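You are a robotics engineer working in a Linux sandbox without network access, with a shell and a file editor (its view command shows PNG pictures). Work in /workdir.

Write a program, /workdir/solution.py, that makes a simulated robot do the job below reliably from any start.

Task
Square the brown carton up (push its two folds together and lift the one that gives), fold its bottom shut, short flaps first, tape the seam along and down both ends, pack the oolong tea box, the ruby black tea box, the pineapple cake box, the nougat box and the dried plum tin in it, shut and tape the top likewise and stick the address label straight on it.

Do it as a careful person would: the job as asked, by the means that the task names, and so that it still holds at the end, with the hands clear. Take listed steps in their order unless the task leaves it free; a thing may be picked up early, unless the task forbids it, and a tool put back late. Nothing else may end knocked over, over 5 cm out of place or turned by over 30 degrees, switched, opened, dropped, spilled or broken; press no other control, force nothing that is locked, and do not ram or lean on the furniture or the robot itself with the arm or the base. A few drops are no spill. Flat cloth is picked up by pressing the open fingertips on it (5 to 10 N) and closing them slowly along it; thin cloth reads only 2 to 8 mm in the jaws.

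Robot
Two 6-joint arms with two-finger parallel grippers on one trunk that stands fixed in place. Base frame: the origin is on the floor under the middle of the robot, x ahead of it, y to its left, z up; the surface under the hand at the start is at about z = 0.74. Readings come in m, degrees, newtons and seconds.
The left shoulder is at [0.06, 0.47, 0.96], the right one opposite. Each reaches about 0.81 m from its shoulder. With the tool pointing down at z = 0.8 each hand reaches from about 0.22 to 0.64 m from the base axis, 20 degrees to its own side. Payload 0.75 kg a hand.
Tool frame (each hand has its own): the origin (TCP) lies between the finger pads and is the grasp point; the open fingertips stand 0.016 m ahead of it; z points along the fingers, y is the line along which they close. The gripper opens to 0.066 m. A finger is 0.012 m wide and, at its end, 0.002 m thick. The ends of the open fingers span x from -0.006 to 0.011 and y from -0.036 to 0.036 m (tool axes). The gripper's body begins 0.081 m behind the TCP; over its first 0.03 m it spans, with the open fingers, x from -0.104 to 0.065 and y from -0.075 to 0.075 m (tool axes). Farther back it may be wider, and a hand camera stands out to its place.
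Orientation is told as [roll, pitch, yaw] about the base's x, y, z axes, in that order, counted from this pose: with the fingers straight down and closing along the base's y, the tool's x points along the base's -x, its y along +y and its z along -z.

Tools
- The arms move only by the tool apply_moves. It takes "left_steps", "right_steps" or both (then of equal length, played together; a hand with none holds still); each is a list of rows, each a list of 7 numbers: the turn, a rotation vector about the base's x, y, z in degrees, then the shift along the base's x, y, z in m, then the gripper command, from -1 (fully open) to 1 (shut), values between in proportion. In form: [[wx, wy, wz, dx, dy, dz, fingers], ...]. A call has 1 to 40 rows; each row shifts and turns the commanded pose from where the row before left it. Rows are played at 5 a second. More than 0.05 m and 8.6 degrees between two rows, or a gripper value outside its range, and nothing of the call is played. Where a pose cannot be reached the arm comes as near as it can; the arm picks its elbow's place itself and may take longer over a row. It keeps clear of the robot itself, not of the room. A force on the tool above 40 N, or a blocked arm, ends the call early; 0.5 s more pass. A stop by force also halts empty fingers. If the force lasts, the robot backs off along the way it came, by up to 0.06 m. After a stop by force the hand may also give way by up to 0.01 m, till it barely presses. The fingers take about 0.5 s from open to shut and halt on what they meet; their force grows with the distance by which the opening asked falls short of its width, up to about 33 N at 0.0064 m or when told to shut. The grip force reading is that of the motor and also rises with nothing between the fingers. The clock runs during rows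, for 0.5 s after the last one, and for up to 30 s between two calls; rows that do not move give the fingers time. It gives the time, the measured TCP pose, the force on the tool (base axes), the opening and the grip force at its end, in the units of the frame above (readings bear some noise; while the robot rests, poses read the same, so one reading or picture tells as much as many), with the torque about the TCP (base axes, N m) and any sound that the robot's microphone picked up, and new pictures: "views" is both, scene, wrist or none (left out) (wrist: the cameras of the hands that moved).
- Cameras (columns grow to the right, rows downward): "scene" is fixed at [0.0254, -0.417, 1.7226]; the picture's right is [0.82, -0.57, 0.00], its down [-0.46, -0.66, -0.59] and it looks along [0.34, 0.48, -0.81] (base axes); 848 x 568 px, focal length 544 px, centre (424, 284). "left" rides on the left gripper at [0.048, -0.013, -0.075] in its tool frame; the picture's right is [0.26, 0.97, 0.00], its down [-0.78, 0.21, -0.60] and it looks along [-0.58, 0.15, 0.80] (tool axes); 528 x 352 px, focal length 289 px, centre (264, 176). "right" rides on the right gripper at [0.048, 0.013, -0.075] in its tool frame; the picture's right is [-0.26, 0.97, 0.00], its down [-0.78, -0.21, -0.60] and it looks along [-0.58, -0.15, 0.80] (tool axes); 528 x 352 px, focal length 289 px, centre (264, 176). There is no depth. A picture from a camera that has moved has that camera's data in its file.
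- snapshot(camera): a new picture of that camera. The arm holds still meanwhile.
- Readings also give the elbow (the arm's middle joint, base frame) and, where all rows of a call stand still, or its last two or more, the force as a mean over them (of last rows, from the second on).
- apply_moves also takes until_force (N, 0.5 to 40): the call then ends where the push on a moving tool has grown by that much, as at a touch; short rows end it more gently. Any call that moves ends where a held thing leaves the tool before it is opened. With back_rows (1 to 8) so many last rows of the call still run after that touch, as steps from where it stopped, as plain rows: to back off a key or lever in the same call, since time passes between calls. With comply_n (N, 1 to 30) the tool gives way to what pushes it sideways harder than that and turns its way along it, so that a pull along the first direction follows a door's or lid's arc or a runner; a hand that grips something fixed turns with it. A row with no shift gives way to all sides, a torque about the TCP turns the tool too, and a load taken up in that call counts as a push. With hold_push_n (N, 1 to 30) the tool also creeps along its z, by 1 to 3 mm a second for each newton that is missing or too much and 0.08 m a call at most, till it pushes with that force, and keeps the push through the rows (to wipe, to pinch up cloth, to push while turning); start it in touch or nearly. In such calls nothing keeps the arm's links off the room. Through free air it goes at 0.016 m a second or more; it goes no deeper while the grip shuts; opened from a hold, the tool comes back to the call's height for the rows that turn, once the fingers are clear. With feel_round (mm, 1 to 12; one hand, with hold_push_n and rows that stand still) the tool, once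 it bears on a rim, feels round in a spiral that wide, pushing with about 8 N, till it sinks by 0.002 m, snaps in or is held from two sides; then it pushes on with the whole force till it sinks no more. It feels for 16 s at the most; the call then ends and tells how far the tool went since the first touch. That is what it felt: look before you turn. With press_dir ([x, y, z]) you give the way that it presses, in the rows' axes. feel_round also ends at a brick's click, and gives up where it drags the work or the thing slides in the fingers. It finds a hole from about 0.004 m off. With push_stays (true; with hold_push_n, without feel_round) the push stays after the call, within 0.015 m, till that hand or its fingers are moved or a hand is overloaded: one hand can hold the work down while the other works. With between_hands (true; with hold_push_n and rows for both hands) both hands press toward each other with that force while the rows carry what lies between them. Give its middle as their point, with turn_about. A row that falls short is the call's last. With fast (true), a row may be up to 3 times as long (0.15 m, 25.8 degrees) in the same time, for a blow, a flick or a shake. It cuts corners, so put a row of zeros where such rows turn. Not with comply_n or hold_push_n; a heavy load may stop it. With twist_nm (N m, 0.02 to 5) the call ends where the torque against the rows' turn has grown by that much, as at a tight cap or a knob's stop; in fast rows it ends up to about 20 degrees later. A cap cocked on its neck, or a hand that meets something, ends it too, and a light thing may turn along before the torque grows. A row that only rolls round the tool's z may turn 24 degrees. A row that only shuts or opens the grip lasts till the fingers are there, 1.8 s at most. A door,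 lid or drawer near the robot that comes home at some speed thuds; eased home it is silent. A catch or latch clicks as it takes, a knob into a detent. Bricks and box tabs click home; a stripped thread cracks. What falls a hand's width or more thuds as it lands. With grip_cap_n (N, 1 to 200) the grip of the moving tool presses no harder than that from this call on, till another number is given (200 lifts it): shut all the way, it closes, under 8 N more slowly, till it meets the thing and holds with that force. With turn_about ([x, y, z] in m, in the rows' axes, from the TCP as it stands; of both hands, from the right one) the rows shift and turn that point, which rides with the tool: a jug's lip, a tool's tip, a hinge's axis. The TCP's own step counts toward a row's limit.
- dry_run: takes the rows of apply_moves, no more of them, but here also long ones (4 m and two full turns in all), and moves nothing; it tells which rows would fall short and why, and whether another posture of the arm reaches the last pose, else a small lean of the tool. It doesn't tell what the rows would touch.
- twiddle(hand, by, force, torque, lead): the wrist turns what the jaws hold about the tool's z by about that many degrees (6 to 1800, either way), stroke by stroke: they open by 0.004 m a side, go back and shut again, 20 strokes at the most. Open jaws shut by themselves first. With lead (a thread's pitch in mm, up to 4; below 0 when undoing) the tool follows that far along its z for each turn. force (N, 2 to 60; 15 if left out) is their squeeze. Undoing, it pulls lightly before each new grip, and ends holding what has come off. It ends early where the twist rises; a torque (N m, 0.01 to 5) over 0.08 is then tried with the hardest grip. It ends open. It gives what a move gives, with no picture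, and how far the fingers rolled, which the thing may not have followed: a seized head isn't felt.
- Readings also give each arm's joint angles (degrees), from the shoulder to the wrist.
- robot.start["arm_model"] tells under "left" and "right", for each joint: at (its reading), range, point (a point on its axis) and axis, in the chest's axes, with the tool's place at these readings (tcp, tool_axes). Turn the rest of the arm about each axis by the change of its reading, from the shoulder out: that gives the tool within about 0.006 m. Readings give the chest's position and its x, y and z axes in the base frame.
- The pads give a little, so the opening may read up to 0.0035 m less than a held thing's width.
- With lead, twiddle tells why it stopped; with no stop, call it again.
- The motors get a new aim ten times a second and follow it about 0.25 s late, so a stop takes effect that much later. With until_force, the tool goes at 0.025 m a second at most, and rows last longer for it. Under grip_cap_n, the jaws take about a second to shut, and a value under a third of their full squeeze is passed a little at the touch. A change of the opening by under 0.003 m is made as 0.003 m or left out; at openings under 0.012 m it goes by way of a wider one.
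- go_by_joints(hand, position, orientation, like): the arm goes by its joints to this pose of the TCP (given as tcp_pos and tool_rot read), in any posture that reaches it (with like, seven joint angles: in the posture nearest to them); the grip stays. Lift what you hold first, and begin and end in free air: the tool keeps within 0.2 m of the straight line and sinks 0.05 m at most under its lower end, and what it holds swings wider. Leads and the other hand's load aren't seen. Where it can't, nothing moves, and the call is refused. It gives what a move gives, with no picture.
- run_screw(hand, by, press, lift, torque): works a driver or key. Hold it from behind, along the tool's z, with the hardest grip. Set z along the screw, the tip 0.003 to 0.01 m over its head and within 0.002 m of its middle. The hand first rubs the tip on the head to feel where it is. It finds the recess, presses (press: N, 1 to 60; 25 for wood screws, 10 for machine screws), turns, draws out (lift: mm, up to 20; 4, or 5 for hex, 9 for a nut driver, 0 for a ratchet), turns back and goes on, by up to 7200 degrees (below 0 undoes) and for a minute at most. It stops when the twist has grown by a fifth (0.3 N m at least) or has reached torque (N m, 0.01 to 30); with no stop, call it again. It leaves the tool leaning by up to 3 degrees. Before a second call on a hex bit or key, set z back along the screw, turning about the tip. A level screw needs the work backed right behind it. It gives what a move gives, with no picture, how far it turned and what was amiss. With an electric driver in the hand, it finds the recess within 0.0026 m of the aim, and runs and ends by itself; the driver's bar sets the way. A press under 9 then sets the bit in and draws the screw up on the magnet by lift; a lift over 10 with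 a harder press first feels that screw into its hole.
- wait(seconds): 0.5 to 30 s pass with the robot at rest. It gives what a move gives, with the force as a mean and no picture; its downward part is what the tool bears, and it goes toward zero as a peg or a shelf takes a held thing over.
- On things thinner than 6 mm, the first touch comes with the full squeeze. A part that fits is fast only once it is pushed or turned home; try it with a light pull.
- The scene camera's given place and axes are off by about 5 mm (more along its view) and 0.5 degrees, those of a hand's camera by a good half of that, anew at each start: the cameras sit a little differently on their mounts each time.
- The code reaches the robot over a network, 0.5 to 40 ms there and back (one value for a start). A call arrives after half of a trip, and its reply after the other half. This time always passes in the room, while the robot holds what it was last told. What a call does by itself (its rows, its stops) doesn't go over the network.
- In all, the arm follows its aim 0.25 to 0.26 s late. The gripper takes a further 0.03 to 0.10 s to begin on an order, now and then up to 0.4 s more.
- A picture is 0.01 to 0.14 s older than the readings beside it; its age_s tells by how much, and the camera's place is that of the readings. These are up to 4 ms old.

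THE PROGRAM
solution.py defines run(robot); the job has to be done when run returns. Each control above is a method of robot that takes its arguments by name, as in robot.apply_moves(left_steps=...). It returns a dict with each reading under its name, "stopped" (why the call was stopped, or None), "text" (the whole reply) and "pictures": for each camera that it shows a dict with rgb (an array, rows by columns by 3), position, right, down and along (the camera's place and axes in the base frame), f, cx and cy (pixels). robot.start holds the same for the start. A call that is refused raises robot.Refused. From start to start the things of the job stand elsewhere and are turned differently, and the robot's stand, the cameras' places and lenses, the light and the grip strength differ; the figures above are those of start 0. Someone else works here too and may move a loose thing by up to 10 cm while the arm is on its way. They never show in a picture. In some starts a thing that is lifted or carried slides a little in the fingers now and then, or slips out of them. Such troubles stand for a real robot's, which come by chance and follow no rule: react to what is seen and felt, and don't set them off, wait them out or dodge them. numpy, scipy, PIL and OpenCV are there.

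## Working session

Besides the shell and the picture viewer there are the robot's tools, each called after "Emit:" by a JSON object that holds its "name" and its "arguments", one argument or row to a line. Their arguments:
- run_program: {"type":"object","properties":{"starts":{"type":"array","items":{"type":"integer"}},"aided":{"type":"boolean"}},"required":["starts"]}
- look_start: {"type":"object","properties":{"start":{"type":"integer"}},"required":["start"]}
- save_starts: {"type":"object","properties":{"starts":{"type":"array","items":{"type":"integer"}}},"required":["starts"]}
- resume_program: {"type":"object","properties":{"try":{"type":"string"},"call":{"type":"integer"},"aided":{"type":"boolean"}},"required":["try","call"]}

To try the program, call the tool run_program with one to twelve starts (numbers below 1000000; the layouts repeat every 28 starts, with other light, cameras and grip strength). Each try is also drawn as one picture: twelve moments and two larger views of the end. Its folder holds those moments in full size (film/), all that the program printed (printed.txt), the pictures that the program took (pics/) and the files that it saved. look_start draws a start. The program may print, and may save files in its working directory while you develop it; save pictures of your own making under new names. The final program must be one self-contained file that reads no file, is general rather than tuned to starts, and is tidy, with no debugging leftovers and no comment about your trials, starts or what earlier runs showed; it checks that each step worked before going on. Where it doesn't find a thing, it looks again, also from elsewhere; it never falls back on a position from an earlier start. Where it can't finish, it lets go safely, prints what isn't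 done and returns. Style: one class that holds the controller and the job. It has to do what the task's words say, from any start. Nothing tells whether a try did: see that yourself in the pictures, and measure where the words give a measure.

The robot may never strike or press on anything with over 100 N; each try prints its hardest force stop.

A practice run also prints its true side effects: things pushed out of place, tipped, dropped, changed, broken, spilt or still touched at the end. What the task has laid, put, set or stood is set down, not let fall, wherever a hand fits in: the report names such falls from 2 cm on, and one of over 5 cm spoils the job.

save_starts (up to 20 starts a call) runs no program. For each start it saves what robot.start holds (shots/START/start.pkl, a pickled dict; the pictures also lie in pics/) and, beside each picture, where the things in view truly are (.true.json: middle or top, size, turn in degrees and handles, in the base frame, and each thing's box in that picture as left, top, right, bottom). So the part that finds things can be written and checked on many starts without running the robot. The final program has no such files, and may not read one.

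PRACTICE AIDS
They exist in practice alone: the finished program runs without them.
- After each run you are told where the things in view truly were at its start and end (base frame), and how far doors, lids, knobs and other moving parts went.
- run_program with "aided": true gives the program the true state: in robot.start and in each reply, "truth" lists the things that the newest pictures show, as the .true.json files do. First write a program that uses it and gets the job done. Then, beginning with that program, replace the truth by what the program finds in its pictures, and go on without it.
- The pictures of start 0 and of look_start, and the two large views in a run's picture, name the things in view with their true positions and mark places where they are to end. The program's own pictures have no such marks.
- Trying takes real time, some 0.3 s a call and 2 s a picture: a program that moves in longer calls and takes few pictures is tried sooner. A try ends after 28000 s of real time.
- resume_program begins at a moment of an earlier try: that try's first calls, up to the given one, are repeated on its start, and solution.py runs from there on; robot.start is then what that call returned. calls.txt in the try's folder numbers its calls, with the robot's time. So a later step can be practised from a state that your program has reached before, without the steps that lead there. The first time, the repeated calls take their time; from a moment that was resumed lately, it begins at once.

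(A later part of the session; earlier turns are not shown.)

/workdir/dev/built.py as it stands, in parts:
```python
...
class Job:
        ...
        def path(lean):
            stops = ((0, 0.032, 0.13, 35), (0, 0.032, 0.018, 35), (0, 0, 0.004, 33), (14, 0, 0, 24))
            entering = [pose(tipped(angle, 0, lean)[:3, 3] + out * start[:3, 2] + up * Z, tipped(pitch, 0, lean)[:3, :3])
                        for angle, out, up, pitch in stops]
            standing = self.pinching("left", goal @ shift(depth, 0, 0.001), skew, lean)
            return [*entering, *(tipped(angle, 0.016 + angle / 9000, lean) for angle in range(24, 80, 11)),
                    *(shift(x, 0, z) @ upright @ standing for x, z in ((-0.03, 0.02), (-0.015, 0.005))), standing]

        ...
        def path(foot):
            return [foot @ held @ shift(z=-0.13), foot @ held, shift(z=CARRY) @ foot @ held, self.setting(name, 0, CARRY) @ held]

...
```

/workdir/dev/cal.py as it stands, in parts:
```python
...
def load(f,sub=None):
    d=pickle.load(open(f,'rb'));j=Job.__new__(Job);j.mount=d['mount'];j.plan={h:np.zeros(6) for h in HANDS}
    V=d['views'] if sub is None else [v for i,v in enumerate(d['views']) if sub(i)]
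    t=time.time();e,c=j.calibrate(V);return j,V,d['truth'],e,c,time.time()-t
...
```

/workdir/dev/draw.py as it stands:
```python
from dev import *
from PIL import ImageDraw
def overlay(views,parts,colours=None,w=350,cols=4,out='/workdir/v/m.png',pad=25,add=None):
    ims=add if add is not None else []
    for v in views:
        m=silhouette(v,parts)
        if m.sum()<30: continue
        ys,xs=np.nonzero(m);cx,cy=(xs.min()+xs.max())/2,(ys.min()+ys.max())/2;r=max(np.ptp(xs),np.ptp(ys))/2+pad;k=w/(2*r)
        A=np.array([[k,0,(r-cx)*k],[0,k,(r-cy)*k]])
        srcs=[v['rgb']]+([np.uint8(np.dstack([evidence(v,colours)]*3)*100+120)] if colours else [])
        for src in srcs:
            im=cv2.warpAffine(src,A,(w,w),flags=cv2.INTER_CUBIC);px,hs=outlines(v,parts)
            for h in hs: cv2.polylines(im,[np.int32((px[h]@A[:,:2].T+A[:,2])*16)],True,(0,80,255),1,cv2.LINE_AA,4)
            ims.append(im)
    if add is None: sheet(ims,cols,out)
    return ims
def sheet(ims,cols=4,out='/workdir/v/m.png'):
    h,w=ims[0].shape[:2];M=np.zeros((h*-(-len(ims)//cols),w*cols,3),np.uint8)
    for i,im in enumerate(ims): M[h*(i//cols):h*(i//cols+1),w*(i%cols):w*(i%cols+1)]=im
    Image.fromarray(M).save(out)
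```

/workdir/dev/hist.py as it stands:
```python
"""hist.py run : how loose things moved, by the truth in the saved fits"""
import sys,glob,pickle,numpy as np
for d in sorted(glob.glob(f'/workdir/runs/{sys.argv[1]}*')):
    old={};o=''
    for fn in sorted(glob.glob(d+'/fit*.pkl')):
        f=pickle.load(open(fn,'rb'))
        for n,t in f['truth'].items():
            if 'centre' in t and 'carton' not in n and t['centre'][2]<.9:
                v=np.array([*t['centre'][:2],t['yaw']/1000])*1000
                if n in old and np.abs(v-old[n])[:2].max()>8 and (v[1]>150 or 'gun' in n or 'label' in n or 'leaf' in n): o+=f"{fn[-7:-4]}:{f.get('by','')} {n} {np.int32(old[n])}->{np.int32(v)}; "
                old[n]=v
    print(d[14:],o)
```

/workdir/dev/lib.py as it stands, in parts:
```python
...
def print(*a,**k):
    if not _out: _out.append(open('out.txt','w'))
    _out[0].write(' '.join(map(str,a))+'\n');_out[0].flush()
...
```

View /workdir/runs/097_start53/film.png

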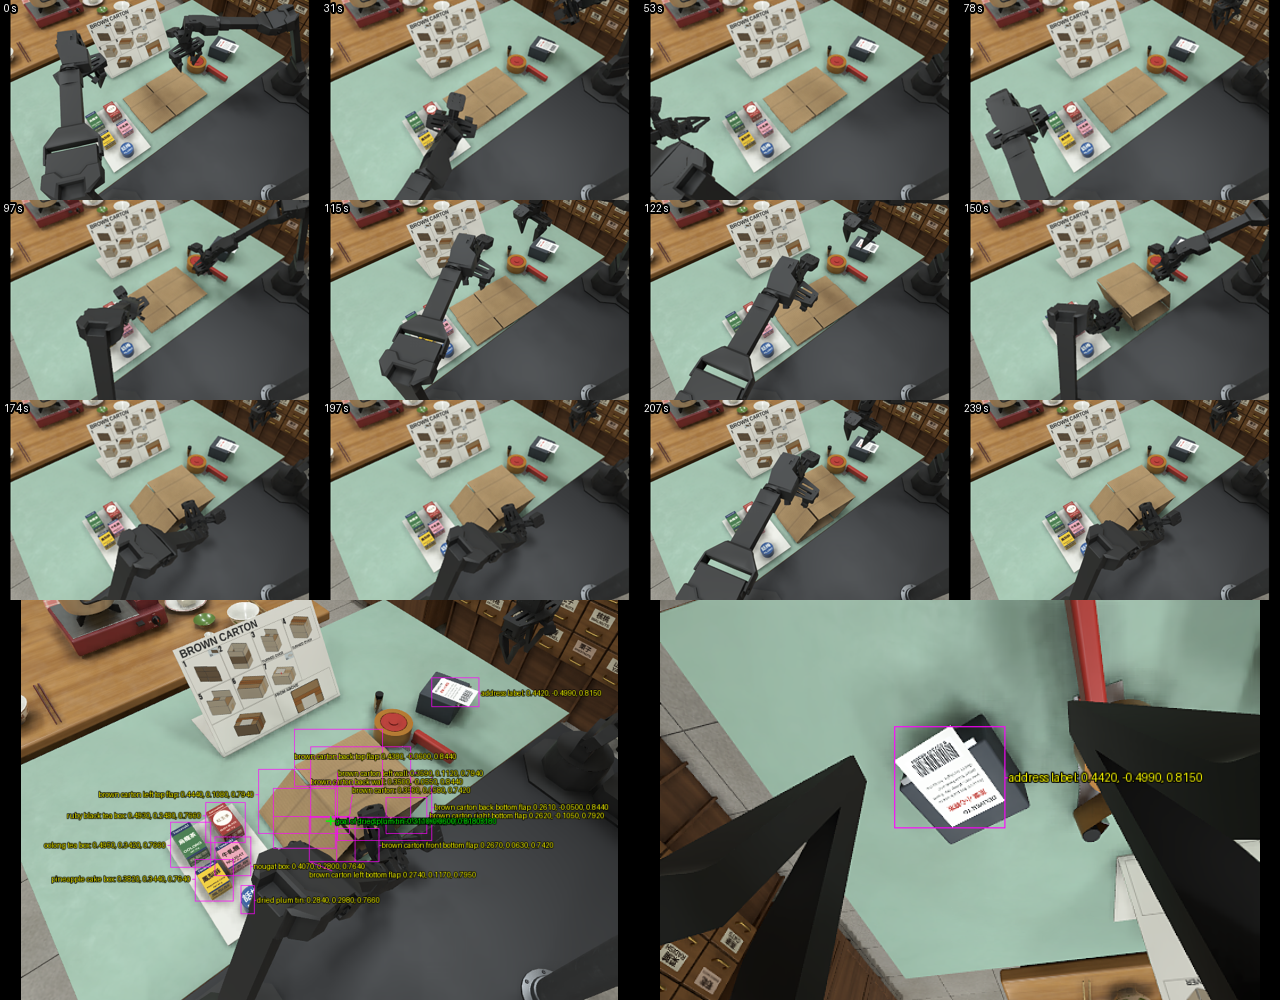

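```bash
cd /workdir && for d in runs/096_* runs/097_*; do echo "$d $(grep -m3 'open_out' $d/out.txt | sed -E 's/.*l:\([-0-9,]*\) e\([-0-9,]*\) r\([-0-9,]*\) (F\([-0-9,]*\)).* e\([-0-9,]*\) r\([-0-9,]*\) (F\([-0-9,]*\)).*/\1\2/' | tr '\n' ' ')"; done; python3 dev/hist.py 09[567] | cut -c1-330
```

```text
runs/096_start1 F(-3,2,2)F(1,2,2) F(1,3,4)F(2,0,-2) F(-1,30,-1)F(-2,-31,-2) 
runs/096_start13 F(-9,5,12)F(1,1,2) F(-8,15,20)F(3,3,-3) F(-4,32,1)F(-1,-33,1) 
runs/096_start15 F(-3,3,2)F(-3,-3,1) F(-6,16,22)F(2,1,1) F(-3,29,0)F(-4,-30,-1) 
runs/096_start16 F(-8,3,10)F(-2,-3,2) F(1,0,1)F(1,0,0) F(-13,4,12)F(-3,-4,3) 
runs/096_start2 F(1,-1,2)F(-4,-3,2) F(0,5,5)F(5,2,-3) F(-2,27,-2)F(-2,-30,0) 
runs/096_start24 F(-7,3,7)F(-2,-3,2) F(-8,16,21)F(3,4,-3) F(-2,30,1)F(-2,-31,-1) 
runs/096_start27 F(-3,1,2)F(0,1,2) F(-1,8,12)F(4,6,-2) F(0,27,-3)F(-1,-26,-2) 
runs/096_start3 F(1,-2,2)F(-1,-2,2) F(-6,12,15)F(5,3,-3) F(-3,27,0)F(-3,-29,-1) 
runs/096_start4 F(-2,0,6)F(-4,-2,2) F(-2,10,17)F(1,2,2) F(-4,28,0)F(-2,-27,-3) 
runs/096_start5 F(-3,3,2)F(-4,-4,2) F(1,8,9)F(5,4,-2) F(-2,27,-1)F(-3,-27,-3) 
runs/096_start8 F(-2,2,2)F(-4,-4,2) F(-2,6,8)F(3,4,-3) F(-2,32,0)F(-2,-33,-2) 
runs/096_start9 F(-4,2,2)F(-4,-2,2) F(-4,9,12)F(5,5,-3) F(-2,26,1)F(-3,-26,-2) 
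runs/097_start34 F(3,1,0)F(5,-2,-4) F(-3,31,-1)F(-2,-28,-3) F(-3,25,-2)F(-1,-23,0) 
runs/097_start35 F(1,8,12)F(4,4,-4) F(-2,29,0)F(-3,-28,-1) F(-1,25,-1)F(-1,-25,0) 
runs/097_start38 F(0,6,8)F(5,4,-2) F(-3,25,0)F(-2,-24,-2) F(-2,21,-3)F(-1,-20,0) 
runs/097_start39 F(-4,10,12)F(4,4,-2) F(-2,30,-2)F(-3,-33,-2) F(-1,28,-1)F(-2,-27,-1) 
runs/097_start41 F(1,4,1)F(3,1,-3) F(-2,30,-3)F(-3,-33,-1) F(0,28,-3)F(-1,-28,0) 
runs/097_start45 F(-9,17,22)F(3,4,-3) F(0,29,-1)F(-2,-31,-2) F(-1,25,-1)F(-1,-24,-1) 
runs/097_start46 F(-1,6,8)F(3,2,-3) F(-2,29,0)F(-2,-29,-2) F(-3,24,-1)F(-2,-24,0) 
runs/097_start47 F(1,7,8)F(4,4,-3) F(0,25,0)F(-2,-26,-1) F(-1,22,-3)F(-1,-22,0) 
runs/097_start48 F(-1,9,10)F(3,2,-2) F(-1,32,1)F(-1,-31,-1) F(-2,28,0)F(-1,-28,2) 
runs/097_start49 F(0,6,8)F(4,3,-2) F(-2,26,-2)F(0,-27,-1) F(-2,21,-1)F(0,-22,-1) 
runs/097_start52 F(-2,9,10)F(4,5,-2) F(-1,29,-1)F(-2,-31,-1) F(-1,28,-1)F(-2,-28,1) 
runs/097_start53 F(-3,10,13)F(3,3,-4) F(-2,0,1)F(1,1,1) F(0,0,-2)F(1,0,-3) 
095_start1 035:locate red tape gun [ 415 -264   10]->[ 416 -282   11]; 
095_start12 037:locate red tape gun [ 510 -213    7]->[ 501 -218   10]; 096:locate address label [ 534 -393  -83]->[377  38   4]; 
095_start15 
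095_start16 031:locate red tape gun [ 423 -159    2]->[ 401 -170    3]; 033:locate red tape gun [ 401 -170    3]->[ 398 -189    3]; 062:locate red tape gun [ 398 -189    3]->[ 402 -236    2]; 
095_start2 031:locate red tape gun [ 466 -219    4]->[ 455 -227    5]; 092:locate address label [ 437 -394  -74]->[335  40   6]; 
095_start24 039:locate red tape gun [ 412 -217    2]->[ 396 -230    2]; 
095_start26 
095_start3 
095_start4 
095_start5 
095_start8 
095_start9 
096_start1 035:locate red tape gun [ 420 -260   10]->[ 403 -251   20]; 107:locate address label [ 444 -442  -74]->[352  36   4]; 
096_start13 017:locate nougat box [396 355 -97]->[390 373 -98]; 
096_start15 033:locate red tape gun [ 446 -308    9]->[ 428 -297   18]; 035:locate dried plum tin [293 310 -84]->[302 306 -82]; 
096_start16 041:locate red tape gun [ 424 -164    1]->[ 418 -152    6]; 
096_start2 033:locate red tape gun [ 466 -219    4]->[ 447 -210   13]; 099:locate address label [ 437 -394  -74]->[367  35   2]; 
096_start24 035:locate red tape gun [ 412 -217    2]->[ 390 -210   10]; 066: nougat box [417 389 -89]->[481 398 -89]; 106:locate address label [ 355 -392  -76]->[395  15   9]; 
096_start27 033:locate red tape gun [ 494 -161    9]->[ 475 -146   17]; 090:locate red tape gun [ 475 -146   17]->[ 486 -152   14]; Traceback (most recent call last):
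  File "/workdir/dev/hist.py", line 9, in <module>
    v=np.array([*t['centre'][:2],t['yaw']/1000])*1000
                                 ~^^^^^^^
KeyError: 'yaw'
```

```bash
cd /workdir && grep -n "trying again" runs/097_start48/out.txt | head -2; awk '/SAVED folded /{p=1} p{print}' runs/097_start48/out.txt | grep -v "fit[0-9]" | cut -c1-200 | sed -n '40,125p'
```

```text
190:# trying again: stopped in row 1 (right hand): the force on the tool passed its limit at 42 N (the readings are from after the stop); the commanded pose is now the measured one
208:# trying again: stopped in row 27 (right hand): the force on the tool passed its limit at 48 N (the readings are from after the stop); the commanded pose is now the measured one
[213] 311s tape_right_end l:(376,152,880) e(3,-7,1) r(-6,0,-2) F(-3,4,2) w66 
       carton(317,17,866,-89,90) GUN (-6,-126,904) phi=26 bank=1 skew=-0 | b=-31 p=-2.0 in(128,-41,210)
[215] 312s roll r:(395,-305,1038) e(-4,-4,6) r(0,-1,-1) F(-1,-5,-1) w22 
       carton(316,20,866,-91,90) GUN (3,-123,890) phi=29 bank=1 skew=-2 | b=-31 p=-6.0 in(126,-57,208)
  [217] !! heard: rip
[217] 314s roll r:(393,-295,1036) e(1,-13,2) r(-2,-3,-2) F(6,-13,-3) w24 
       carton(315,24,866,-90,90) GUN (4,-123,881) phi=31 bank=5 skew=-3 | b=-32 p=-7.8 in(126,-66,205)
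[219] 315s tape_right_end 
       carton(308,24,866,-90,90) GUN (3,-124,879) phi=31 bank=5 skew=-3 | b=-32 p=-8.1 in(126,-67,204)
[221] 317s roll r:(385,-293,1058) e(2,-10,2) r(-2,-3,-2) F(2,-10,-6) w24 
       carton(308,23,877,-90,90) GUN (4,-121,903) phi=31 bank=6 skew=-3 | b=-32 p=-8.4 in(126,-67,204)
[223] 318s roll r:(380,-294,1036) e(1,-11,3) r(-2,-3,-2) F(0,-13,0) w24 
       carton(303,24,866,-90,90) GUN (4,-123,880) phi=31 bank=6 skew=-3 | b=-32 p=-8.4 in(126,-68,204)
  [225] !! heard: rip
[225] 320s roll r:(378,-294,1013) e(-1,-11,5) r(-2,-3,-2) F(0,-12,0) w24 
       GUN (0,-123,857) phi=31 bank=6 skew=-4 | b=-32 p=-8.5 in(127,-69,204)
  [227] !! heard: snap
[227] 324s roll r:(376,-195,1099) e(3,-11,6) r(-2,-3,1) F(-3,-14,-3) w24 
       GUN (4,-131,865) phi=62 bank=4 skew=-5 | b=-31 p=-8.9 in(126,-70,204)
[229] 327s roll r:(381,-269,1068) e(-3,-1,2) r(0,0,-1) F(1,1,-2) w23 
       carton(302,19,866,-90,90) GUN (-2,-125,880) phi=42 bank=0 skew=-1 | b=-31 p=-6.6 in(125,-60,207)
[231] 330s tape_right_end 
       GUN (28,-187,985) phi=44 bank=1 skew=-1 | b=-30 p=-6.7 in(125,-60,207)
[234] 333s push_box 
       GUN (14,-339,990) phi=44 bank=1 skew=3 | b=-31 p=-6.8 in(127,-60,207)
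[236] 337s push_box l:(382,4,875) e(0,-5,-5) r(-5,1,-2) F(-2,4,1) w66 
       carton(304,-123,866,-95,90) GUN (31,-189,991) phi=44 bank=2 skew=-3 | b=-30 p=-6.8 in(125,-60,207)
[238] 338s push_box l:(382,40,983) e(0,-5,-7) r(-3,1,-2) F(0,0,-2) w66 
       GUN (31,-189,991) phi=44 bank=2 skew=-3 | b=-30 p=-6.8 in(125,-60,207)
       GUN (31,-188,992) phi=44 bank=2 skew=-3 | b=-31 p=-6.3 in(126,-58,208)
       GUN (31,-188,992) phi=44 bank=2 skew=-3 | b=-31 p=-6.3 in(126,-58,208)
[244] 344s looks r:(351,-478,1182) e(-2,2,8) r(1,-1,-1) F(3,-2,-2) w23 
       GUN (7,-193,987) phi=44 bank=1 skew=2 | b=-30 p=-6.8 in(126,-59,208)
       GUN (7,-193,987) phi=44 bank=1 skew=2 | b=-30 p=-6.8 in(126,-59,208)
       GUN (7,-193,987) phi=44 bank=1 skew=2 | b=-30 p=-6.8 in(126,-59,208)
   in hand (122,-54,207)
       GUN (7,-192,988) phi=44 bank=1 skew=2 | b=-30 p=-6.3 in(126,-58,208)
[251] 350s strip l:(349,-48,939) e(20,0,16) r(-2,-6,2) F(-2,3,15) w19 
       carton(308,-126,866,-95,90) ftf=-2 GUN (1,-189,987) phi=44 bank=1 skew=2 | b=-30 p=-6.5 in(126,-58,209)
[253] 355s hover r:(416,-56,1163) e(27,-30,46) r(-1,-8,1) F(7,-13,24) w30 
       carton(305,-126,866,-95,90) GUN (5,76,932) phi=83 bank=-5 skew=-26 | b=-46 p=-17.0 in(146,-99,151)
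  [255] !! stopped in row 1 (right hand): the force on the tool passed its limit at 42 N (the readings are from after the stop); the commanded pose is now the measured one
# trying again: stopped in row 1 (right hand): the force on the tool passed its limit at 42 N (the readings are from after the stop); the commanded pose is now the measured one
#   line [1609, 1341, 1298, 1233, 697, 684]
       GUN (7,77,934) phi=82 bank=-5 skew=-24 | b=-47 p=-14.4 in(149,-90,152)
[257] 359s withdraw l:(313,-25,1042) e(16,-3,22) r(-3,-4,2) F(0,0,-2) w20 
       carton(303,-124,866,-93,90) GUN (48,138,935) phi=66 bank=6 skew=-2 | b=-32 p=-0.7 in(126,-37,198)
  swing left (-74,9,98,57,34,-29)
[260] 361s withdraw r:(395,-40,1162) e(-23,18,-22) r(0,4,1) F(-5,-6,-8) w22 
       GUN (12,150,934) phi=67 bank=2 skew=-3 | b=-32 p=-0.7 in(126,-36,197)
  swing right (56,11,58,-20,68,63)
       GUN (47,130,975) phi=66 bank=7 skew=-1 | b=-31 p=-0.9 in(127,-37,197)
       GUN (47,130,975) phi=66 bank=7 skew=-1 | b=-31 p=-0.9 in(127,-37,197)
[267] 369s put_gun_back r:(534,-205,1066) e(-1,0,-8) r(-1,1,0) F(-1,1,-2) w22 
       carton(282,-124,866,-93,90) Ktf=0 
  [269] !! stopped in row 27 (right hand): the force on the tool passed its limit at 48 N (the readings are from after the stop); the commanded pose is now the measured one
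[269] 375s put_gun_back r:(364,-240,890) e(0,0,0) r(0,0,0) F(3,-2,2) w22 
       carton(222,-87,868,-117,89) 
# trying again: stopped in row 27 (right hand): the force on the tool passed its limit at 48 N (the readings are from after the stop); the commanded pose is now the measured one
#   line [1609, 1183, 1210, 655, 684]
[272] 379s withdraw r:(365,-236,1121) e(1,5,1) r(0,0,0) F(-3,-3,-7) w22 
       carton(226,-83,866,-118,90) 
  swing right (41,-14,94,-8,73,26)
[275] 382s put_gun_back r:(534,-206,1066) e(-1,-1,-8) r(-1,1,0) F(-5,-3,-5) w22 
  [277] !! stopped in row 27 (right hand): the force on the tool passed its limit at 57 N (the readings are from after the stop); the commanded pose is now the measured one
[277] 388s put_gun_back r:(362,-238,891) e(0,0,0) r(0,0,0) F(2,-1,-1) w22 
# trying again: stopped in row 27 (right hand): the force on the tool passed its limit at 57 N (the readings are from after the stop); the commanded pose is now the measured one
#   line [1609, 1183, 1210, 655, 684]
[280] 392s withdraw r:(363,-232,1122) e(0,6,2) r(0,0,1) F(-4,-3,-7) w22 
       carton(225,-81,866,-117,90) 
  swing right (41,-14,94,-8,74,28)
[283] 395s put_gun_back r:(536,-207,1067) e(1,-2,-7) r(-1,1,0) F(-5,-3,-5) w22 
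  [285] !! stopped in row 26 (right hand): the force on the tool passed its limit at 55 N (the readings are from after the stop); the commanded pose is now the measured one
[285] 401s put_gun_back r:(362,-237,891) e(0,0,0) r(0,0,0) F(1,-1,2) w22 
       Ktf=-2 
# trying again: stopped in row 26 (right hand): the force on the tool passed its limit at 55 N (the readings are from after the stop); the commanded pose is now the measured one
#   line [1609, 1183, 1210, 655, 684]
[288] 405s withdraw r:(361,-233,1120) e(0,4,0) r(0,0,1) F(-3,-1,-6) w22 
  swing right (41,-14,94,-7,74,28)
[291] 409s put_gun_back r:(537,-207,1065) e(2,-1,-9) r(-1,1,0) F(-5,-3,-6) w22 
  [293] !! stopped in row 27 (right hand): the force on the tool passed its limit at 55 N (the readings are from after the stop); the commanded pose is now the measured one
[293] 414s put_gun_back r:(361,-239,888) e(0,0,0) r(0,0,0) F(0,-1,1) w22 
# trying again: stopped in row 27 (right hand): the force on the tool passed its limit at 55 N (the readings are from after the stop); the commanded pose is now the measured one
#   line [1609, 1335, 1609, 1183, 1210, 655, 684]
[296] 416s withdraw l:(252,111,1206) e(2,1,4) r(-1,0,0) F(-3,5,-6) w66 
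  swing left (-62,2,57,0,102,15)
```

```bash
cd /workdir && awk '/SAVED square/{p=1} p{print}' runs/097_start48/out.txt | grep -v "fit[0-9]" | grep -E "^\[|swing|SAVED" | cut -c1-200 | sed -n '1,62p'
```

```text
SAVED square call 107
[109] 188s fold_short_flaps l:(376,254,937) e(-5,5,-7) r(3,-2,2) F(0,0,2) w0 r:(383,-170,944) e(0,-6,0) r(-1,-1,-1) F(1,0,2) w0 
[114] 197s fold_short_flaps l:(382,121,889) e(1,-2,1) r(2,-1,0) F(2,-4,14) w0 r:(382,-32,892) e(0,5,5) r(1,-1,1) F(1,5,14) w0 
[116] 198s fold_short_flaps 
[118] 200s fold_short_flaps l:(422,53,962) e(3,6,-14) r(4,-1,0) F(-4,5,-1) w66 
[120] 202s fold_short_flaps l:(421,37,889) e(2,5,-12) r(3,0,1) F(-4,4,3) w66 
[122] 204s fold_short_flaps r:(384,-118,988) e(1,2,-5) r(-1,1,0) F(4,2,-1) w0 
[125] 209s bend_flap r:(302,-50,969) e(-1,4,-3) r(0,1,2) F(-3,-4,0) w45 
[128] 214s bend_flap r:(331,-50,959) e(-5,4,1) r(1,0,2) F(-5,0,4) w2 
[130] 217s fold_long_flaps l:(429,195,1011) e(0,2,-10) r(3,0,0) F(5,-3,1) w66 
[132] 219s fold_long_flaps r:(358,-51,934) e(0,2,8) r(2,-2,0) F(-5,-3,9) w3 
[135] 224s bend_flap l:(456,137,972) e(0,-2,0) r(1,1,-4) F(-4,2,1) w45 
[138] 230s bend_flap l:(413,140,935) e(12,2,10) r(-3,0,4) F(2,5,10) w4 
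[140] 232s fold_long_flaps l:(430,138,961) e(8,0,1) r(1,0,0) F(3,0,0) w2 
[143] 235s fold_long_flaps l:(430,197,967) e(3,-2,2) r(1,0,-1) F(4,-2,-2) w40 
[145] 242s fold_long_flaps l:(432,115,986) e(0,-1,-4) r(-5,1,-3) F(-4,3,0) w66 
[147] 244s fold_long_flaps l:(382,110,952) e(3,-6,7) r(-6,0,-2) F(1,1,8) w66 
[150] 248s fold_long_flaps r:(355,-123,925) e(-3,0,-3) r(0,1,0) F(4,1,-3) w8 
[152] 250s fold_long_flaps 
SAVED folded call 157
[163] 262s approach r:(326,-240,842) e(-5,0,2) r(0,1,1) F(1,1,2) w46 
[168] 264s descend r:(330,-244,791) e(-2,-4,-1) r(0,0,0) F(0,1,3) w46 
[170] 265s descend r:(330,-245,777) e(-3,-5,-3) r(0,0,1) F(-1,0,2) w46 
[173] 270s take_gun r:(475,-213,948) e(2,2,-10) r(0,1,1) F(-4,-3,-3) w22 
[175] 272s take_gun r:(483,-209,1064) e(10,6,-14) r(-1,2,1) F(1,1,-7) w22 
[177] 274s take_gun r:(479,-206,1062) e(5,9,-17) r(-2,2,2) F(4,5,-4) w22 
[179] 278s looks r:(423,-328,1165) e(17,-3,-10) r(-1,1,-1) F(-2,1,-6) w22 
[185] 283s take_gun r:(477,-206,1067) e(4,9,-11) r(-2,2,2) F(-3,-5,-4) w22 
[187] 287s looks r:(428,-328,1171) e(16,-1,-6) r(-1,0,0) F(-4,1,-7) w22 
[193] 291s hover r:(404,-95,1149) e(10,9,-12) r(-2,-1,0) F(-3,-3,-6) w22 
[198] 294s roll r:(390,-99,1139) e(-3,0,22) r(4,0,-1) F(0,-1,8) w22 
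[200] 296s roll r:(390,-142,1126) e(-5,1,19) r(4,0,-2) F(3,4,5) w22 
[202] 299s roll r:(397,-223,1091) e(-3,2,16) r(3,0,-3) F(3,3,2) w22 
[204] 304s roll r:(394,-296,1068) e(-5,-1,9) r(1,-1,-1) F(4,1,-3) w22 
[206] 306s roll r:(395,-316,1042) e(-5,-1,8) r(0,-1,-1) F(0,1,-2) w22 
[208] 307s tack l:(379,101,967) e(2,-6,-1) r(-5,0,-2) F(0,0,-2) w66 
[211] 310s tape_right_end l:(374,178,880) e(2,-7,1) r(-6,0,-2) F(1,0,2) w66 
[213] 311s tape_right_end l:(376,152,880) e(3,-7,1) r(-6,0,-2) F(-3,4,2) w66 
[215] 312s roll r:(395,-305,1038) e(-4,-4,6) r(0,-1,-1) F(-1,-5,-1) w22 
[217] 314s roll r:(393,-295,1036) e(1,-13,2) r(-2,-3,-2) F(6,-13,-3) w24 
[219] 315s tape_right_end 
[221] 317s roll r:(385,-293,1058) e(2,-10,2) r(-2,-3,-2) F(2,-10,-6) w24 
[223] 318s roll r:(380,-294,1036) e(1,-11,3) r(-2,-3,-2) F(0,-13,0) w24 
[225] 320s roll r:(378,-294,1013) e(-1,-11,5) r(-2,-3,-2) F(0,-12,0) w24 
[227] 324s roll r:(376,-195,1099) e(3,-11,6) r(-2,-3,1) F(-3,-14,-3) w24 
[229] 327s roll r:(381,-269,1068) e(-3,-1,2) r(0,0,-1) F(1,1,-2) w23 
[231] 330s tape_right_end 
[234] 333s push_box 
[236] 337s push_box l:(382,4,875) e(0,-5,-5) r(-5,1,-2) F(-2,4,1) w66 
[238] 338s push_box l:(382,40,983) e(0,-5,-7) r(-3,1,-2) F(0,0,-2) w66 
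[244] 344s looks r:(351,-478,1182) e(-2,2,8) r(1,-1,-1) F(3,-2,-2) w23 
[251] 350s strip l:(349,-48,939) e(20,0,16) r(-2,-6,2) F(-2,3,15) w19 
[253] 355s hover r:(416,-56,1163) e(27,-30,46) r(-1,-8,1) F(7,-13,24) w30 
[257] 359s withdraw l:(313,-25,1042) e(16,-3,22) r(-3,-4,2) F(0,0,-2) w20 
  swing left (-74,9,98,57,34,-29)
[260] 361s withdraw r:(395,-40,1162) e(-23,18,-22) r(0,4,1) F(-5,-6,-8) w22 
  swing right (56,11,58,-20,68,63)
[267] 369s put_gun_back r:(534,-205,1066) e(-1,0,-8) r(-1,1,0) F(-1,1,-2) w22 
[269] 375s put_gun_back r:(364,-240,890) e(0,0,0) r(0,0,0) F(3,-2,2) w22 
[272] 379s withdraw r:(365,-236,1121) e(1,5,1) r(0,0,0) F(-3,-3,-7) w22 
  swing right (41,-14,94,-8,73,26)
[275] 382s put_gun_back r:(534,-206,1066) e(-1,-1,-8) r(-1,1,0) F(-5,-3,-5) w22 
```

```bash
cd /workdir && cat > /tmp/t4.py <<'E'
import pickle,glob,numpy as np,sys
sys.path.insert(0,'/workdir/dev')
np.set_printoptions(precision=1,suppress=True,linewidth=200,floatmode='fixed')
for d in sorted(glob.glob('/workdir/runs/097_*')):
    o=''
    for n in 'opened stood square folded closed turned spread oolong dried folded2 closed2'.split():
        try: j=pickle.load(open(f'{d}/st_{n}.pkl','rb'))['job']
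        except Exception: continue
        o+=f" {n[:4]}:{np.abs(j['trim']['left']).max():.1f}/{np.abs(j['trim']['right']).max():.1f}"
    print(d[-2:],o)
j=pickle.load(open('/workdir/runs/097_start48/st_square.pkl','rb'))['job'];print(j['trim'])
j=pickle.load(open('/workdir/runs/097_start48/st_folded.pkl','rb'))['job'];print(j['trim'])
E
python3 /tmp/t4.py; awk '/SAVED stood/{p=1} /SAVED square/{p=0} p{print}' runs/097_start48/out.txt | cut -c1-200
```

```text
34  open:1.7/1.8 stoo:1.6/1.8 squa:1.4/2.2 fold:1.4/1.5 clos:1.4/1.6 turn:0.0/0.0 spre:0.0/0.0 oolo:0.3/0.0
35  open:0.8/2.3 stoo:0.0/2.3 squa:0.0/1.5 fold:0.0/1.7 clos:0.0/1.5 turn:0.0/0.0 spre:0.0/0.0 oolo:0.0/0.0 drie:0.2/0.0 fold:0.2/0.2 clos:0.2/0.9
38  open:0.9/2.5 stoo:0.0/0.0 squa:0.0/0.0 fold:0.0/0.0 clos:0.0/1.0 turn:0.0/0.0 spre:0.0/0.0 oolo:0.7/0.0 drie:0.6/0.0 fold:0.2/0.0 clos:0.2/1.1
39  open:1.4/2.5 stoo:1.3/2.5 squa:1.3/1.7 fold:1.5/2.1 clos:1.5/3.6 turn:0.0/0.0 spre:0.0/0.0 oolo:0.5/0.0 drie:0.0/0.0 fold:0.0/0.0 clos:0.0/0.8
41  open:1.2/1.2 stoo:1.1/1.2 squa:1.0/1.1 fold:0.7/1.0 clos:0.7/1.2 turn:0.0/0.0 spre:0.0/0.0 oolo:0.5/0.0 drie:0.7/0.0 fold:0.3/0.5 clos:0.3/0.8
45  open:0.8/2.5 stoo:0.8/2.5 squa:0.8/1.7 fold:0.9/1.9 clos:0.9/3.4 turn:0.0/0.0 spre:0.0/0.0 oolo:0.7/0.0 drie:0.9/0.0 fold:0.1/0.4 clos:0.1/0.6
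46  open:1.3/3.0 stoo:0.0/0.0 squa:0.0/0.0 fold:0.0/0.4
47  open:0.8/2.4 stoo:1.6/2.4 squa:1.6/2.4 fold:0.9/2.3 clos:0.9/1.9 turn:0.0/0.0 spre:0.0/0.0 oolo:0.0/0.0 drie:0.8/0.0 fold:0.5/0.3 clos:0.5/0.8
48  open:1.2/2.7 stoo:1.0/2.7 squa:1.7/2.2 fold:4.1/2.2
49  open:1.1/2.6 stoo:0.4/2.6 squa:0.0/2.8 fold:0.4/2.0 clos:0.4/1.5 turn:0.0/0.0 spre:0.0/0.0 oolo:0.5/0.0 drie:0.7/0.0 fold:0.4/0.0 clos:0.4/0.9
52  open:1.8/2.7 stoo:1.4/2.7 squa:1.7/2.1 fold:0.9/2.3 clos:0.9/1.5 turn:0.0/0.0 spre:0.0/0.0 oolo:0.3/0.0 drie:0.2/0.0 fold:0.2/0.0 clos:0.2/0.9
53  open:0.0/0.0
{'left': array([-0.0,  1.0,  0.4,  1.7, -0.5,  0.2]), 'right': array([ 0.1,  0.8,  1.2, -1.3, -2.2,  0.1])}
{'left': array([ 0.9,  2.8, -2.4,  0.1,  4.1,  1.1]), 'right': array([ 0.1,  2.2, -0.3, -0.5, -0.0, -0.8])}
SAVED stood call 91
[93] 164s through l:(361,19,975) e(-4,-2,5) r(-1,1,0) F(5,-4,4) w2 r:(245,21,973) e(1,7,3) r(0,2,1) F(-1,-5,-1) w50 
[95] 170s through l:(350,121,976) e(-4,-8,6) r(-2,2,1) F(5,-11,2) w3 r:(251,-84,972) e(-3,12,3) r(0,2,3) F(2,12,-2) w3 
[96] 174s through l:(457,94,973) e(-4,-4,4) r(-1,2,0) F(-4,2,1) w2 r:(306,0,973) e(-2,9,4) r(0,3,1) F(-6,-4,1) w2 
  [100] !! left hand out of reach, approached as far as the arm can: row 1 (row 1: the arm can't take that pose from this posture; short by 0.0 m and 3.0 degrees)
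[101] 179s through l:(467,102,1036) e(5,4,-14) r(-1,-1,1) F(-6,3,-1) w25 r:(313,-7,1049) e(4,2,-1) r(0,0,0) F(0,0,-2) w25 
   fit15 card n3 (379,43,0,89,0,6,1,-5) q0.74 sd(0,1,0,1,0,1,0,1)
       carton(311,36,866,-90,90) Kbf=0 Kw=90 lw=90 rw=90 
   fit16 card n3 (380,43,0,89,0,6,1,-5) q0.75 sd(0,1,0,1,0,1,0,1)
```

```bash
cd /workdir && awk '/SAVED closed2/{p=1} p{print}' runs/097_start41/out.txt | cut -c1-200 | head -60;  awk '/SAVED closed2/{p=1} p{print}' runs/097_start49/out.txt | cut -c1-200 | grep -v "^  *$" | head -50
```

```text
SAVED closed2 call 734
   fit94 white n2 (409,-383,-9) q0.29 sd(1,1,1)
   fit95 white n2 (436,-387,-9) q0.41 sd(1,1,1)
  swing right (58,10,153,79,-71,-98)
[740] 971s approach r:(350,-349,826) e(0,2,0) r(0,0,0) F(-1,-2,4) w30 
   fit96 white n2 (459,-390,-12) q0.41 sd(3,2,3)
   fit97 white n2 (459,-390,-12) q0.42 sd(3,2,3)
[745] 973s approach r:(350,-353,855) e(0,-2,-1) r(0,0,0) F(0,2,-5) w30 
[747] 974s approach r:(378,-350,828) e(1,0,1) r(0,0,0) F(-2,-1,3) w30 
   fit98 white n2 (459,-390,-12) q0.43 sd(1,2,3)
   fit99 white n2 (459,-390,-12) q0.44 sd(1,2,3)
[751] 976s take_label r:(404,-358,819) e(-3,2,1) r(-1,0,0) F(-19,0,9) w29 
[756] 986s take_label r:(404,-372,860) e(-2,-13,-17) r(-2,3,-1) F(5,0,-23) w3 
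       label(439,-394,845,-98,19) feeder(453,-389,802,-98,19) 
[758] 987s take_label r:(404,-369,923) e(-2,-10,-24) r(-1,4,-2) F(1,0,-27) w5 
       label(437,-391,902,-101,29) feeder(445,-382,857,-101,29) 
   fit100 card n2 (383,40,2,89,80,82,80,84) q0.79 sd(0,1,0,1,3,2,2,3)
       label(439,-390,902,-101,29) 
   fit101 card n2 (383,40,2,89,80,82,80,84) q0.79 sd(0,1,0,1,3,2,2,3)
[765] 997s stick_label r:(350,-20,936) e(7,-11,-32) r(-4,3,-2) F(-4,-8,-15) w5 
       label(373,21,908,-21,33) carton(383,198,792,-97,90) feeder(369,20,860,-21,33) board(418,404,743,-99,0) 
[767] 999s stick_label r:(344,-19,887) e(2,-11,-31) r(-4,3,-1) F(0,-3,-14) w5 
       label(366,22,859,-18,34) carton(382,217,792,-97,90) feeder(360,21,811,-18,34) board(421,422,743,-102,0) 
  [771] !! stopped in row 1 (right hand): the arm was blocked (hand on something outside); the commanded pose is now the measured one
# trying again: stopped in row 1 (right hand): the arm was blocked (hand on something outside); the commanded pose is now the measured one
#   line [1609, 1588, 1565, 697, 684]
       label(358,31,859,-16,34) carton(380,219,792,-97,90) feeder(353,30,810,-16,34) 
[773] 1003s withdraw l:(354,147,1026) e(3,1,6) r(0,0,0) F(1,1,-4) w0 
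  swing left (-36,-3,104,-32,56,64)
  [776] !! stopped in row 5 (right hand): the arm was blocked (hand on something outside); the commanded pose is now the measured one
[776] 1005s withdraw r:(331,-9,885) e(0,0,0) r(0,0,0) F(-6,-6,-1) w5 
       label(352,33,859,-18,34) feeder(349,31,809,-18,34) board(422,424,743,-102,0) 
  swing right (45,12,113,-62,-48,-44)
  [778] !! stopped (right hand): the arm was blocked (hand on something outside); the commanded pose is now the measured one
   fit102 card n2 (398,15,-2,90,80,82,80,84) q0.05 sd(3,3,2,1,4,4,3,4)
       label(342,32,854,-19,31) feeder(343,31,803,-19,31) 
   fit103 card n2 (379,77,1,90,80,82,80,84) q0.07 sd(3,3,3,1,4,4,4,4)
   fit104 card n2 (382,12,-12,90,80,82,79,84) q0.06 sd(3,3,2,2,7,10,9,10)
   fit105 card n2 (292,97,-7,90,80,80,79,84) q0.25 sd(2,6,1,2,10,5,10,10)
   fit106 card n4 (389,52,2,90,80,82,80,84) q0.04 sd(4,2,3,1,3,4,4,4)
   fit107 card n4 (362,54,14,90,81,82,80,84) q0.05 sd(2,1,1,1,3,4,4,4)
   fit108 card n4 (374,56,14,90,79,82,80,84) q0.05 sd(2,1,1,1,5,10,6,10)
   fit109 card n4 (298,146,-8,90,80,80,79,84) q0.32 sd(1,7,0,2,10,5,9,10)
   fit110 card n4 (408,65,-8,95,60,82,74,82) q0.06 sd(2,1,1,2,9,20,6,9)
   fit111 card n4 (309,230,-8,88,81,75,69,84) q0.77 sd(0,0,0,0,3,3,2,3)
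  [788] !! stopped in row 6 (right hand): the force on the tool passed its limit at 40 N (the readings are from after the stop); the commanded pose is now the measured one
[788] 1022s stick_label r:(323,68,870) e(0,0,0) r(0,0,0) F(-2,2,-4) w8 
       label(350,93,845,-38,26) carton(404,313,792,-86,90) feeder(354,98,800,-38,26) board(437,511,743,-111,0) 
# trying again: stopped in row 6 (right hand): the force on the tool passed its limit at 40 N (the readings are from after the stop); the commanded pose is now the measured one
#   line [1609, 1588, 1563, 655, 684]
[791] 1024s withdraw l:(325,337,1016) e(4,0,-4) r(1,0,1) F(-1,1,-3) w0 
       label(349,91,844,-38,25) 
  swing left (-4,-17,120,-36,78,101)
  [794] !! stopped in row 6 (right hand): the arm was blocked (hand on something outside); the commanded pose is now the measured one
[794] 1026s withdraw r:(321,64,869) e(0,0,0) r(0,0,0) F(-1,0,-3) w4 
  swing right (54,16,100,-63,-35,-31)
  [796] !! stopped (right hand): the arm was blocked (hand on something outside); the commanded pose is now the measured one
   fit112 card n2 (339,236,3,90,81,75,69,85) q0.27 sd(1,6,1,1,4,4,3,4)
       label(347,88,843,-37,23) feeder(352,95,797,-37,23) 
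   fit113 card n2 (335,309,3,89,81,76,69,85) q0.65 sd(0,0,0,0,3,3,4,2)
SAVED closed2 call 766
   fit99 white n2 (480,-389,6) q0.80 sd(0,1,1)
   fit100 white n2 (480,-389,6) q0.80 sd(0,1,1)
  swing right (51,16,135,95,-72,-121)
[772] 987s approach r:(396,-352,829) e(0,1,1) r(0,0,0) F(-2,-3,3) w30 
   fit101 white n2 (468,-387,6) q0.71 sd(1,1,1)
   fit102 white n2 (468,-387,6) q0.71 sd(1,1,1)
[776] 988s approach r:(394,-353,858) e(-3,0,-1) r(0,0,0) F(2,3,-3) w30 
[778] 989s approach r:(383,-353,830) e(-1,-1,2) r(0,0,0) F(0,0,2) w30 
   fit103 white n2 (467,-387,7) q0.74 sd(1,1,1)
   fit104 white n2 (467,-387,7) q0.75 sd(1,1,1)
[784] 992s take_label r:(410,-368,817) e(2,1,-1) r(0,0,0) F(-2,-2,3) w30 
[788] 997s take_label r:(406,-370,876) e(-2,-1,-3) r(-1,0,0) F(3,2,-4) w0 
[790] 998s take_label r:(408,-367,948) e(0,2,0) r(0,0,0) F(0,-2,-5) w0 
   fit105 card n2 (384,41,2,89,88,91,85,81) q0.58 sd(0,1,0,1,2,4,2,3)
   fit106 card n2 (384,41,2,89,88,91,85,81) q0.58 sd(0,1,0,1,2,4,2,3)
[797] 1008s stick_label r:(340,-5,967) e(2,0,-1) r(0,0,0) F(-4,-4,0) w0 
[799] 1010s stick_label r:(339,-8,918) e(1,-2,-1) r(0,0,0) F(1,0,2) w0 
[803] 1014s stick_label r:(340,-19,854) e(2,-1,0) r(0,0,0) F(-1,-2,2) w0 
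[805] 1019s stick_label l:(357,82,860) e(0,0,5) r(0,0,0) F(-2,5,11) w0 
[808] 1023s stick_label r:(316,-49,872) e(0,-1,-1) r(0,0,0) F(1,4,-4) w12 
[810] 1025s stick_label 
  swing right (46,21,89,40,48,-69)
[814] 1031s rub_label l:(386,143,858) e(5,-3,11) r(-1,-1,1) F(-2,2,13) w66 
[816] 1037s rub_label r:(366,-25,884) e(2,0,1) r(0,0,0) F(-2,0,-4) w0 
[818] 1042s rub_label r:(365,-24,883) e(1,0,-1) r(0,0,0) F(-1,1,-3) w28 
[820] 1047s rub_label r:(365,-23,882) e(2,1,-2) r(0,0,0) F(-1,1,-4) w56 
[822] 1049s rub_label 
   fit107 card n3 (384,40,2,90,88,91,84,80) q0.65 sd(0,1,0,0,2,4,2,3)
   fit108 card n3 (384,40,2,90,88,91,84,80) q0.65 sd(0,1,0,0,2,4,2,3)
   fit109 white n3 (360,40,94) q0.00 sd(40,40,10)
   fit110 white n3 (328,-15,93) q0.03 sd(4,4,5)
   fit111 white n3 (360,40,94) q0.00 sd(100,100,25)
   fit112 white n3 (274,-17,86) q0.10 sd(2,1,2)
   fit113 white n3 (360,40,94) q0.00 sd(40,40,10)
   fit114 white n3 (307,-14,94) q0.04 sd(3,2,5)
   fit115 white n3 (360,40,94) q0.00 sd(100,100,25)
   fit116 white n3 (270,-92,88) q0.07 sd(3,2,4)
   fit117 white n3 (360,40,94) q0.00 sd(200,200,50)
   fit118 white n3 (506,289,90) q0.11 sd(3,3,4)
   fit119 white n6 (360,40,94) q0.00 sd(40,40,10)
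   fit120 white n6 (360,40,94) q0.00 sd(40,40,10)
   fit121 white n6 (360,40,94) q0.00 sd(100,100,25)
   fit122 white n6 (360,40,94) q0.00 sd(100,100,25)
   fit123 white n6 (360,40,94) q0.00 sd(200,200,50)
   fit124 white n6 (507,290,92) q0.11 sd(1,3,2)
   fit125 white n9 (360,40,94) q0.00 sd(40,40,10)
   fit126 white n9 (360,40,94) q0.00 sd(40,40,10)
   fit127 white n9 (360,40,94) q0.00 sd(100,100,25)
   fit128 white n9 (360,40,94) q0.00 sd(100,100,25)
```

```bash
cd /workdir && cat dev/vf.py; python3 - <<'E'
import pickle
for r,n in (('41',95),('41',97),('49',100),('49',104),('39',0)):
    if not n: continue
    f=pickle.load(open(f'/workdir/runs/097_start{r}/fit{n:03d}.pkl','rb'));print(r,n,f['p'],f['truth']['address label'],f['truth'].get('label feeder'))
E
python3 dev/vf.py 097_start41 95 97 99 e
```

```text
"""vf.py run fitnumbers... [e] : overlays of saved fits"""
import sys,glob;sys.path.insert(0,'/workdir/dev')
from draw import *
d=sorted(glob.glob(f'/workdir/runs/{sys.argv[1]}*'),key=len)[0];ims=[];ev='e' in sys.argv
for n in [a for a in sys.argv[2:] if a.isdigit()]:
    f=pickle.load(open(f'{d}/fit{int(n):03d}.pkl','rb'));overlay(f['views'],f['parts'],f['colours'] if ev else None,add=ims,w=int(os.environ.get('W',330)),pad=int(os.environ.get('PAD',25)))
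sheet(ims,int(os.environ.get('C',4)))
41 95 [ 0.435585   -0.38685369 -8.53999039] {'name': 'address label', 'centre': [0.434, -0.383, 0.815], 'size': [0.076, 0.114, 0.0], 'yaw': -99.0, 'tilt': 0, 'foot_top_z': [0.814, 0.816]} {'name': 'label feeder', 'centre': [0.459, -0.387, 0.777], 'size': [0.12, 0.118, 0.075], 'yaw': -99.0, 'tilt': 0, 'foot_top_z': [0.74, 0.815]}
41 97 [  0.45941708  -0.39041219 -11.87914872] {'name': 'address label', 'centre': [0.434, -0.383, 0.815], 'size': [0.076, 0.114, 0.0], 'yaw': -99.0, 'tilt': 0, 'foot_top_z': [0.814, 0.816]} {'name': 'label feeder', 'centre': [0.459, -0.387, 0.777], 'size': [0.12, 0.118, 0.075], 'yaw': -99.0, 'tilt': 0, 'foot_top_z': [0.74, 0.815]}
49 100 [ 0.48026196 -0.38899906  6.0453673 ] {'name': 'address label', 'centre': [0.484, -0.391, 0.815], 'size': [0.076, 0.114, 0.0], 'yaw': -84.0, 'tilt': 0, 'foot_top_z': [0.814, 0.816]} {'name': 'label feeder', 'centre': [0.51, -0.388, 0.777], 'size': [0.12, 0.118, 0.075], 'yaw': -84.0, 'tilt': 0, 'foot_top_z': [0.74, 0.815]}
49 104 [ 0.4670852  -0.38705751  6.87175173] {'name': 'address label', 'centre': [0.484, -0.391, 0.815], 'size': [0.076, 0.114, 0.0], 'yaw': -84.0, 'tilt': 0, 'foot_top_z': [0.814, 0.816]} {'name': 'label feeder', 'centre': [0.51, -0.388, 0.777], 'size': [0.12, 0.118, 0.075], 'yaw': -84.0, 'tilt': 0, 'foot_top_z': [0.74, 0.815]}
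```

View /workdir/v/m.png

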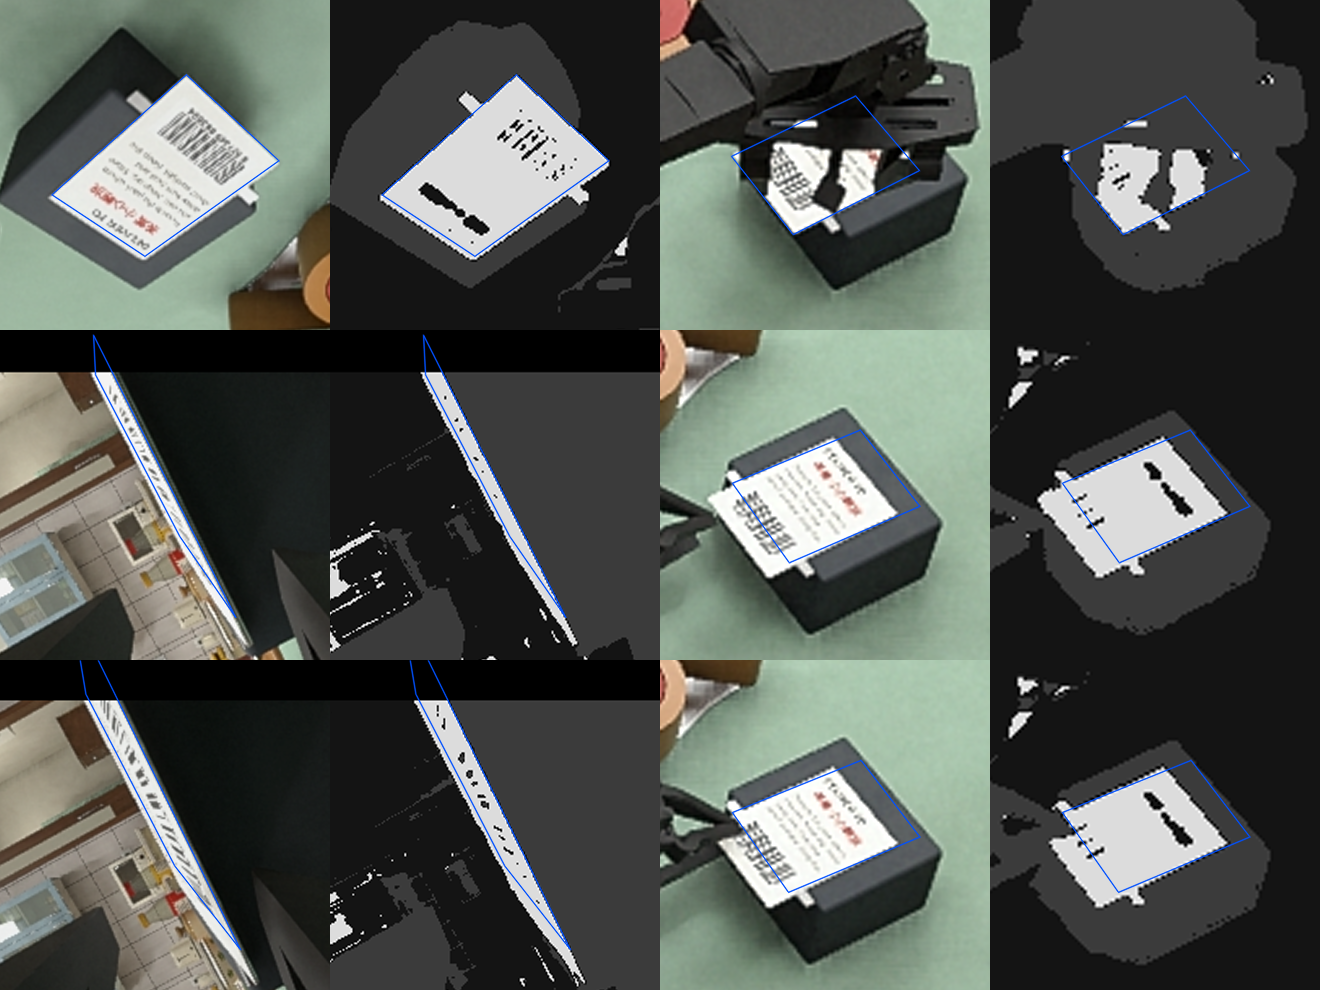

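```bash
cd /workdir && cat dev/calls.py; python3 dev/calls.py 097_start48 107 114 left; grep -n "^--- 1\(08\|09\|10\|11\|12\|13\) " -A20 runs/097_start48/log.txt | grep -E "^[0-9]+.(---|left_joint|left_force|left_tcp|left_wrist|time|left hand|stopped)" | cut -c1-150
```

```text
"""calls.py run first last : compact readings"""
import sys,re
t=open(f'/workdir/runs/{sys.argv[1]}/log.txt').read().split('--- ')[1:]
for c in t:
    n=int(c.split()[0])
    if not int(sys.argv[2])<=n<=int(sys.argv[3]) or 'snapshot' in c[:20]: continue
    g=lambda k,s=1:'('+','.join(str(round(float(x)*s)) for x in re.search(k+r': \[?(.*?)\]?\n',c).group(1).split(','))+')'
    print(n,g('time_s'),*[f"{h[0]}:{g(h+'_tcp_pos',1000)} r{g(h+'_tool_rot')} F{g(h+'_force')} w{g(h+'_gripper_width',1000)}" for h in sys.argv[4:] or('left','right')],*re.findall('heard:(.*)',c))
108 (187) l:(388,251,1035) r(-42,-4,4) F(0,0,2) w(0)
109 (188) l:(384,254,936) r(-41,-4,3) F(0,0,2) w(0)
111 (189) l:(391,253,932) r(-43,-3,3) F(-4,0,-1) w(0)
112 (190) l:(394,251,940) r(-43,-3,2) F(-4,0,0) w(0)
113 (191) l:(390,247,943) r(-44,-2,1) F(1,0,-3) w(0)
114 (197) l:(388,113,892) r(-22,-3,1) F(2,-4,14) w(0)
1604:--- 108 apply_moves {}
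1605-time_s: 186.9
1606-left_tcp_pos: [0.3881, 0.2513, 1.0354]
1608-left_force: [-0.3, -0.1, 2.1]
1609-left_wrist_torque: [0.05, 0.1, -0.12]
1612-left_joint angles: [15.6, -5.1, 0.0, 110.6, 43.5, 63.0, 1.1]
1626:--- 109 apply_moves {}
1627-time_s: 188.5
1628-left_tcp_pos: [0.3839, 0.2535, 0.9359]
1630-left_force: [0.3, 0.3, 1.6]
1631-left_wrist_torque: [0.0, 0.06, -0.09]
1634-left_joint angles: [15.6, 2.5, 0.0, 122.2, 52.2, 50.4, -16.3]
1648:--- 110 snapshot {'camera': 'scene'}
1650:--- 111 apply_moves {}
1651-time_s: 189.2
1652-left_tcp_pos: [0.3914, 0.253, 0.9323]
1654-left_force: [-4.1, -0.3, -0.7]
1655-left_wrist_torque: [0.07, -0.07, 0.06]
1658-left_joint angles: [14.5, 4.6, 0.0, 121.4, 54.9, 51.1, -18.6]
1672:--- 112 apply_moves {}
1673-time_s: 190.0
1674-left_tcp_pos: [0.394, 0.2508, 0.9401]
1676-left_force: [-4.5, 0.1, 0.0]
1677-left_wrist_torque: [0.02, -0.08, 0.06]
1680-left_joint angles: [14.4, 4.7, 0.0, 119.6, 53.9, 53.0, -17.4]
1694:--- 113 apply_moves {}
1695-time_s: 190.7
1696-left_tcp_pos: [0.3897, 0.2473, 0.9434]
1698-left_force: [1.4, -0.3, -3.1]
1699-left_wrist_torque: [0.06, -0.12, 0.05]
1702-left_joint angles: [14.6, 4.6, 0.0, 119.3, 54.4, 54.7, -18.0]
```

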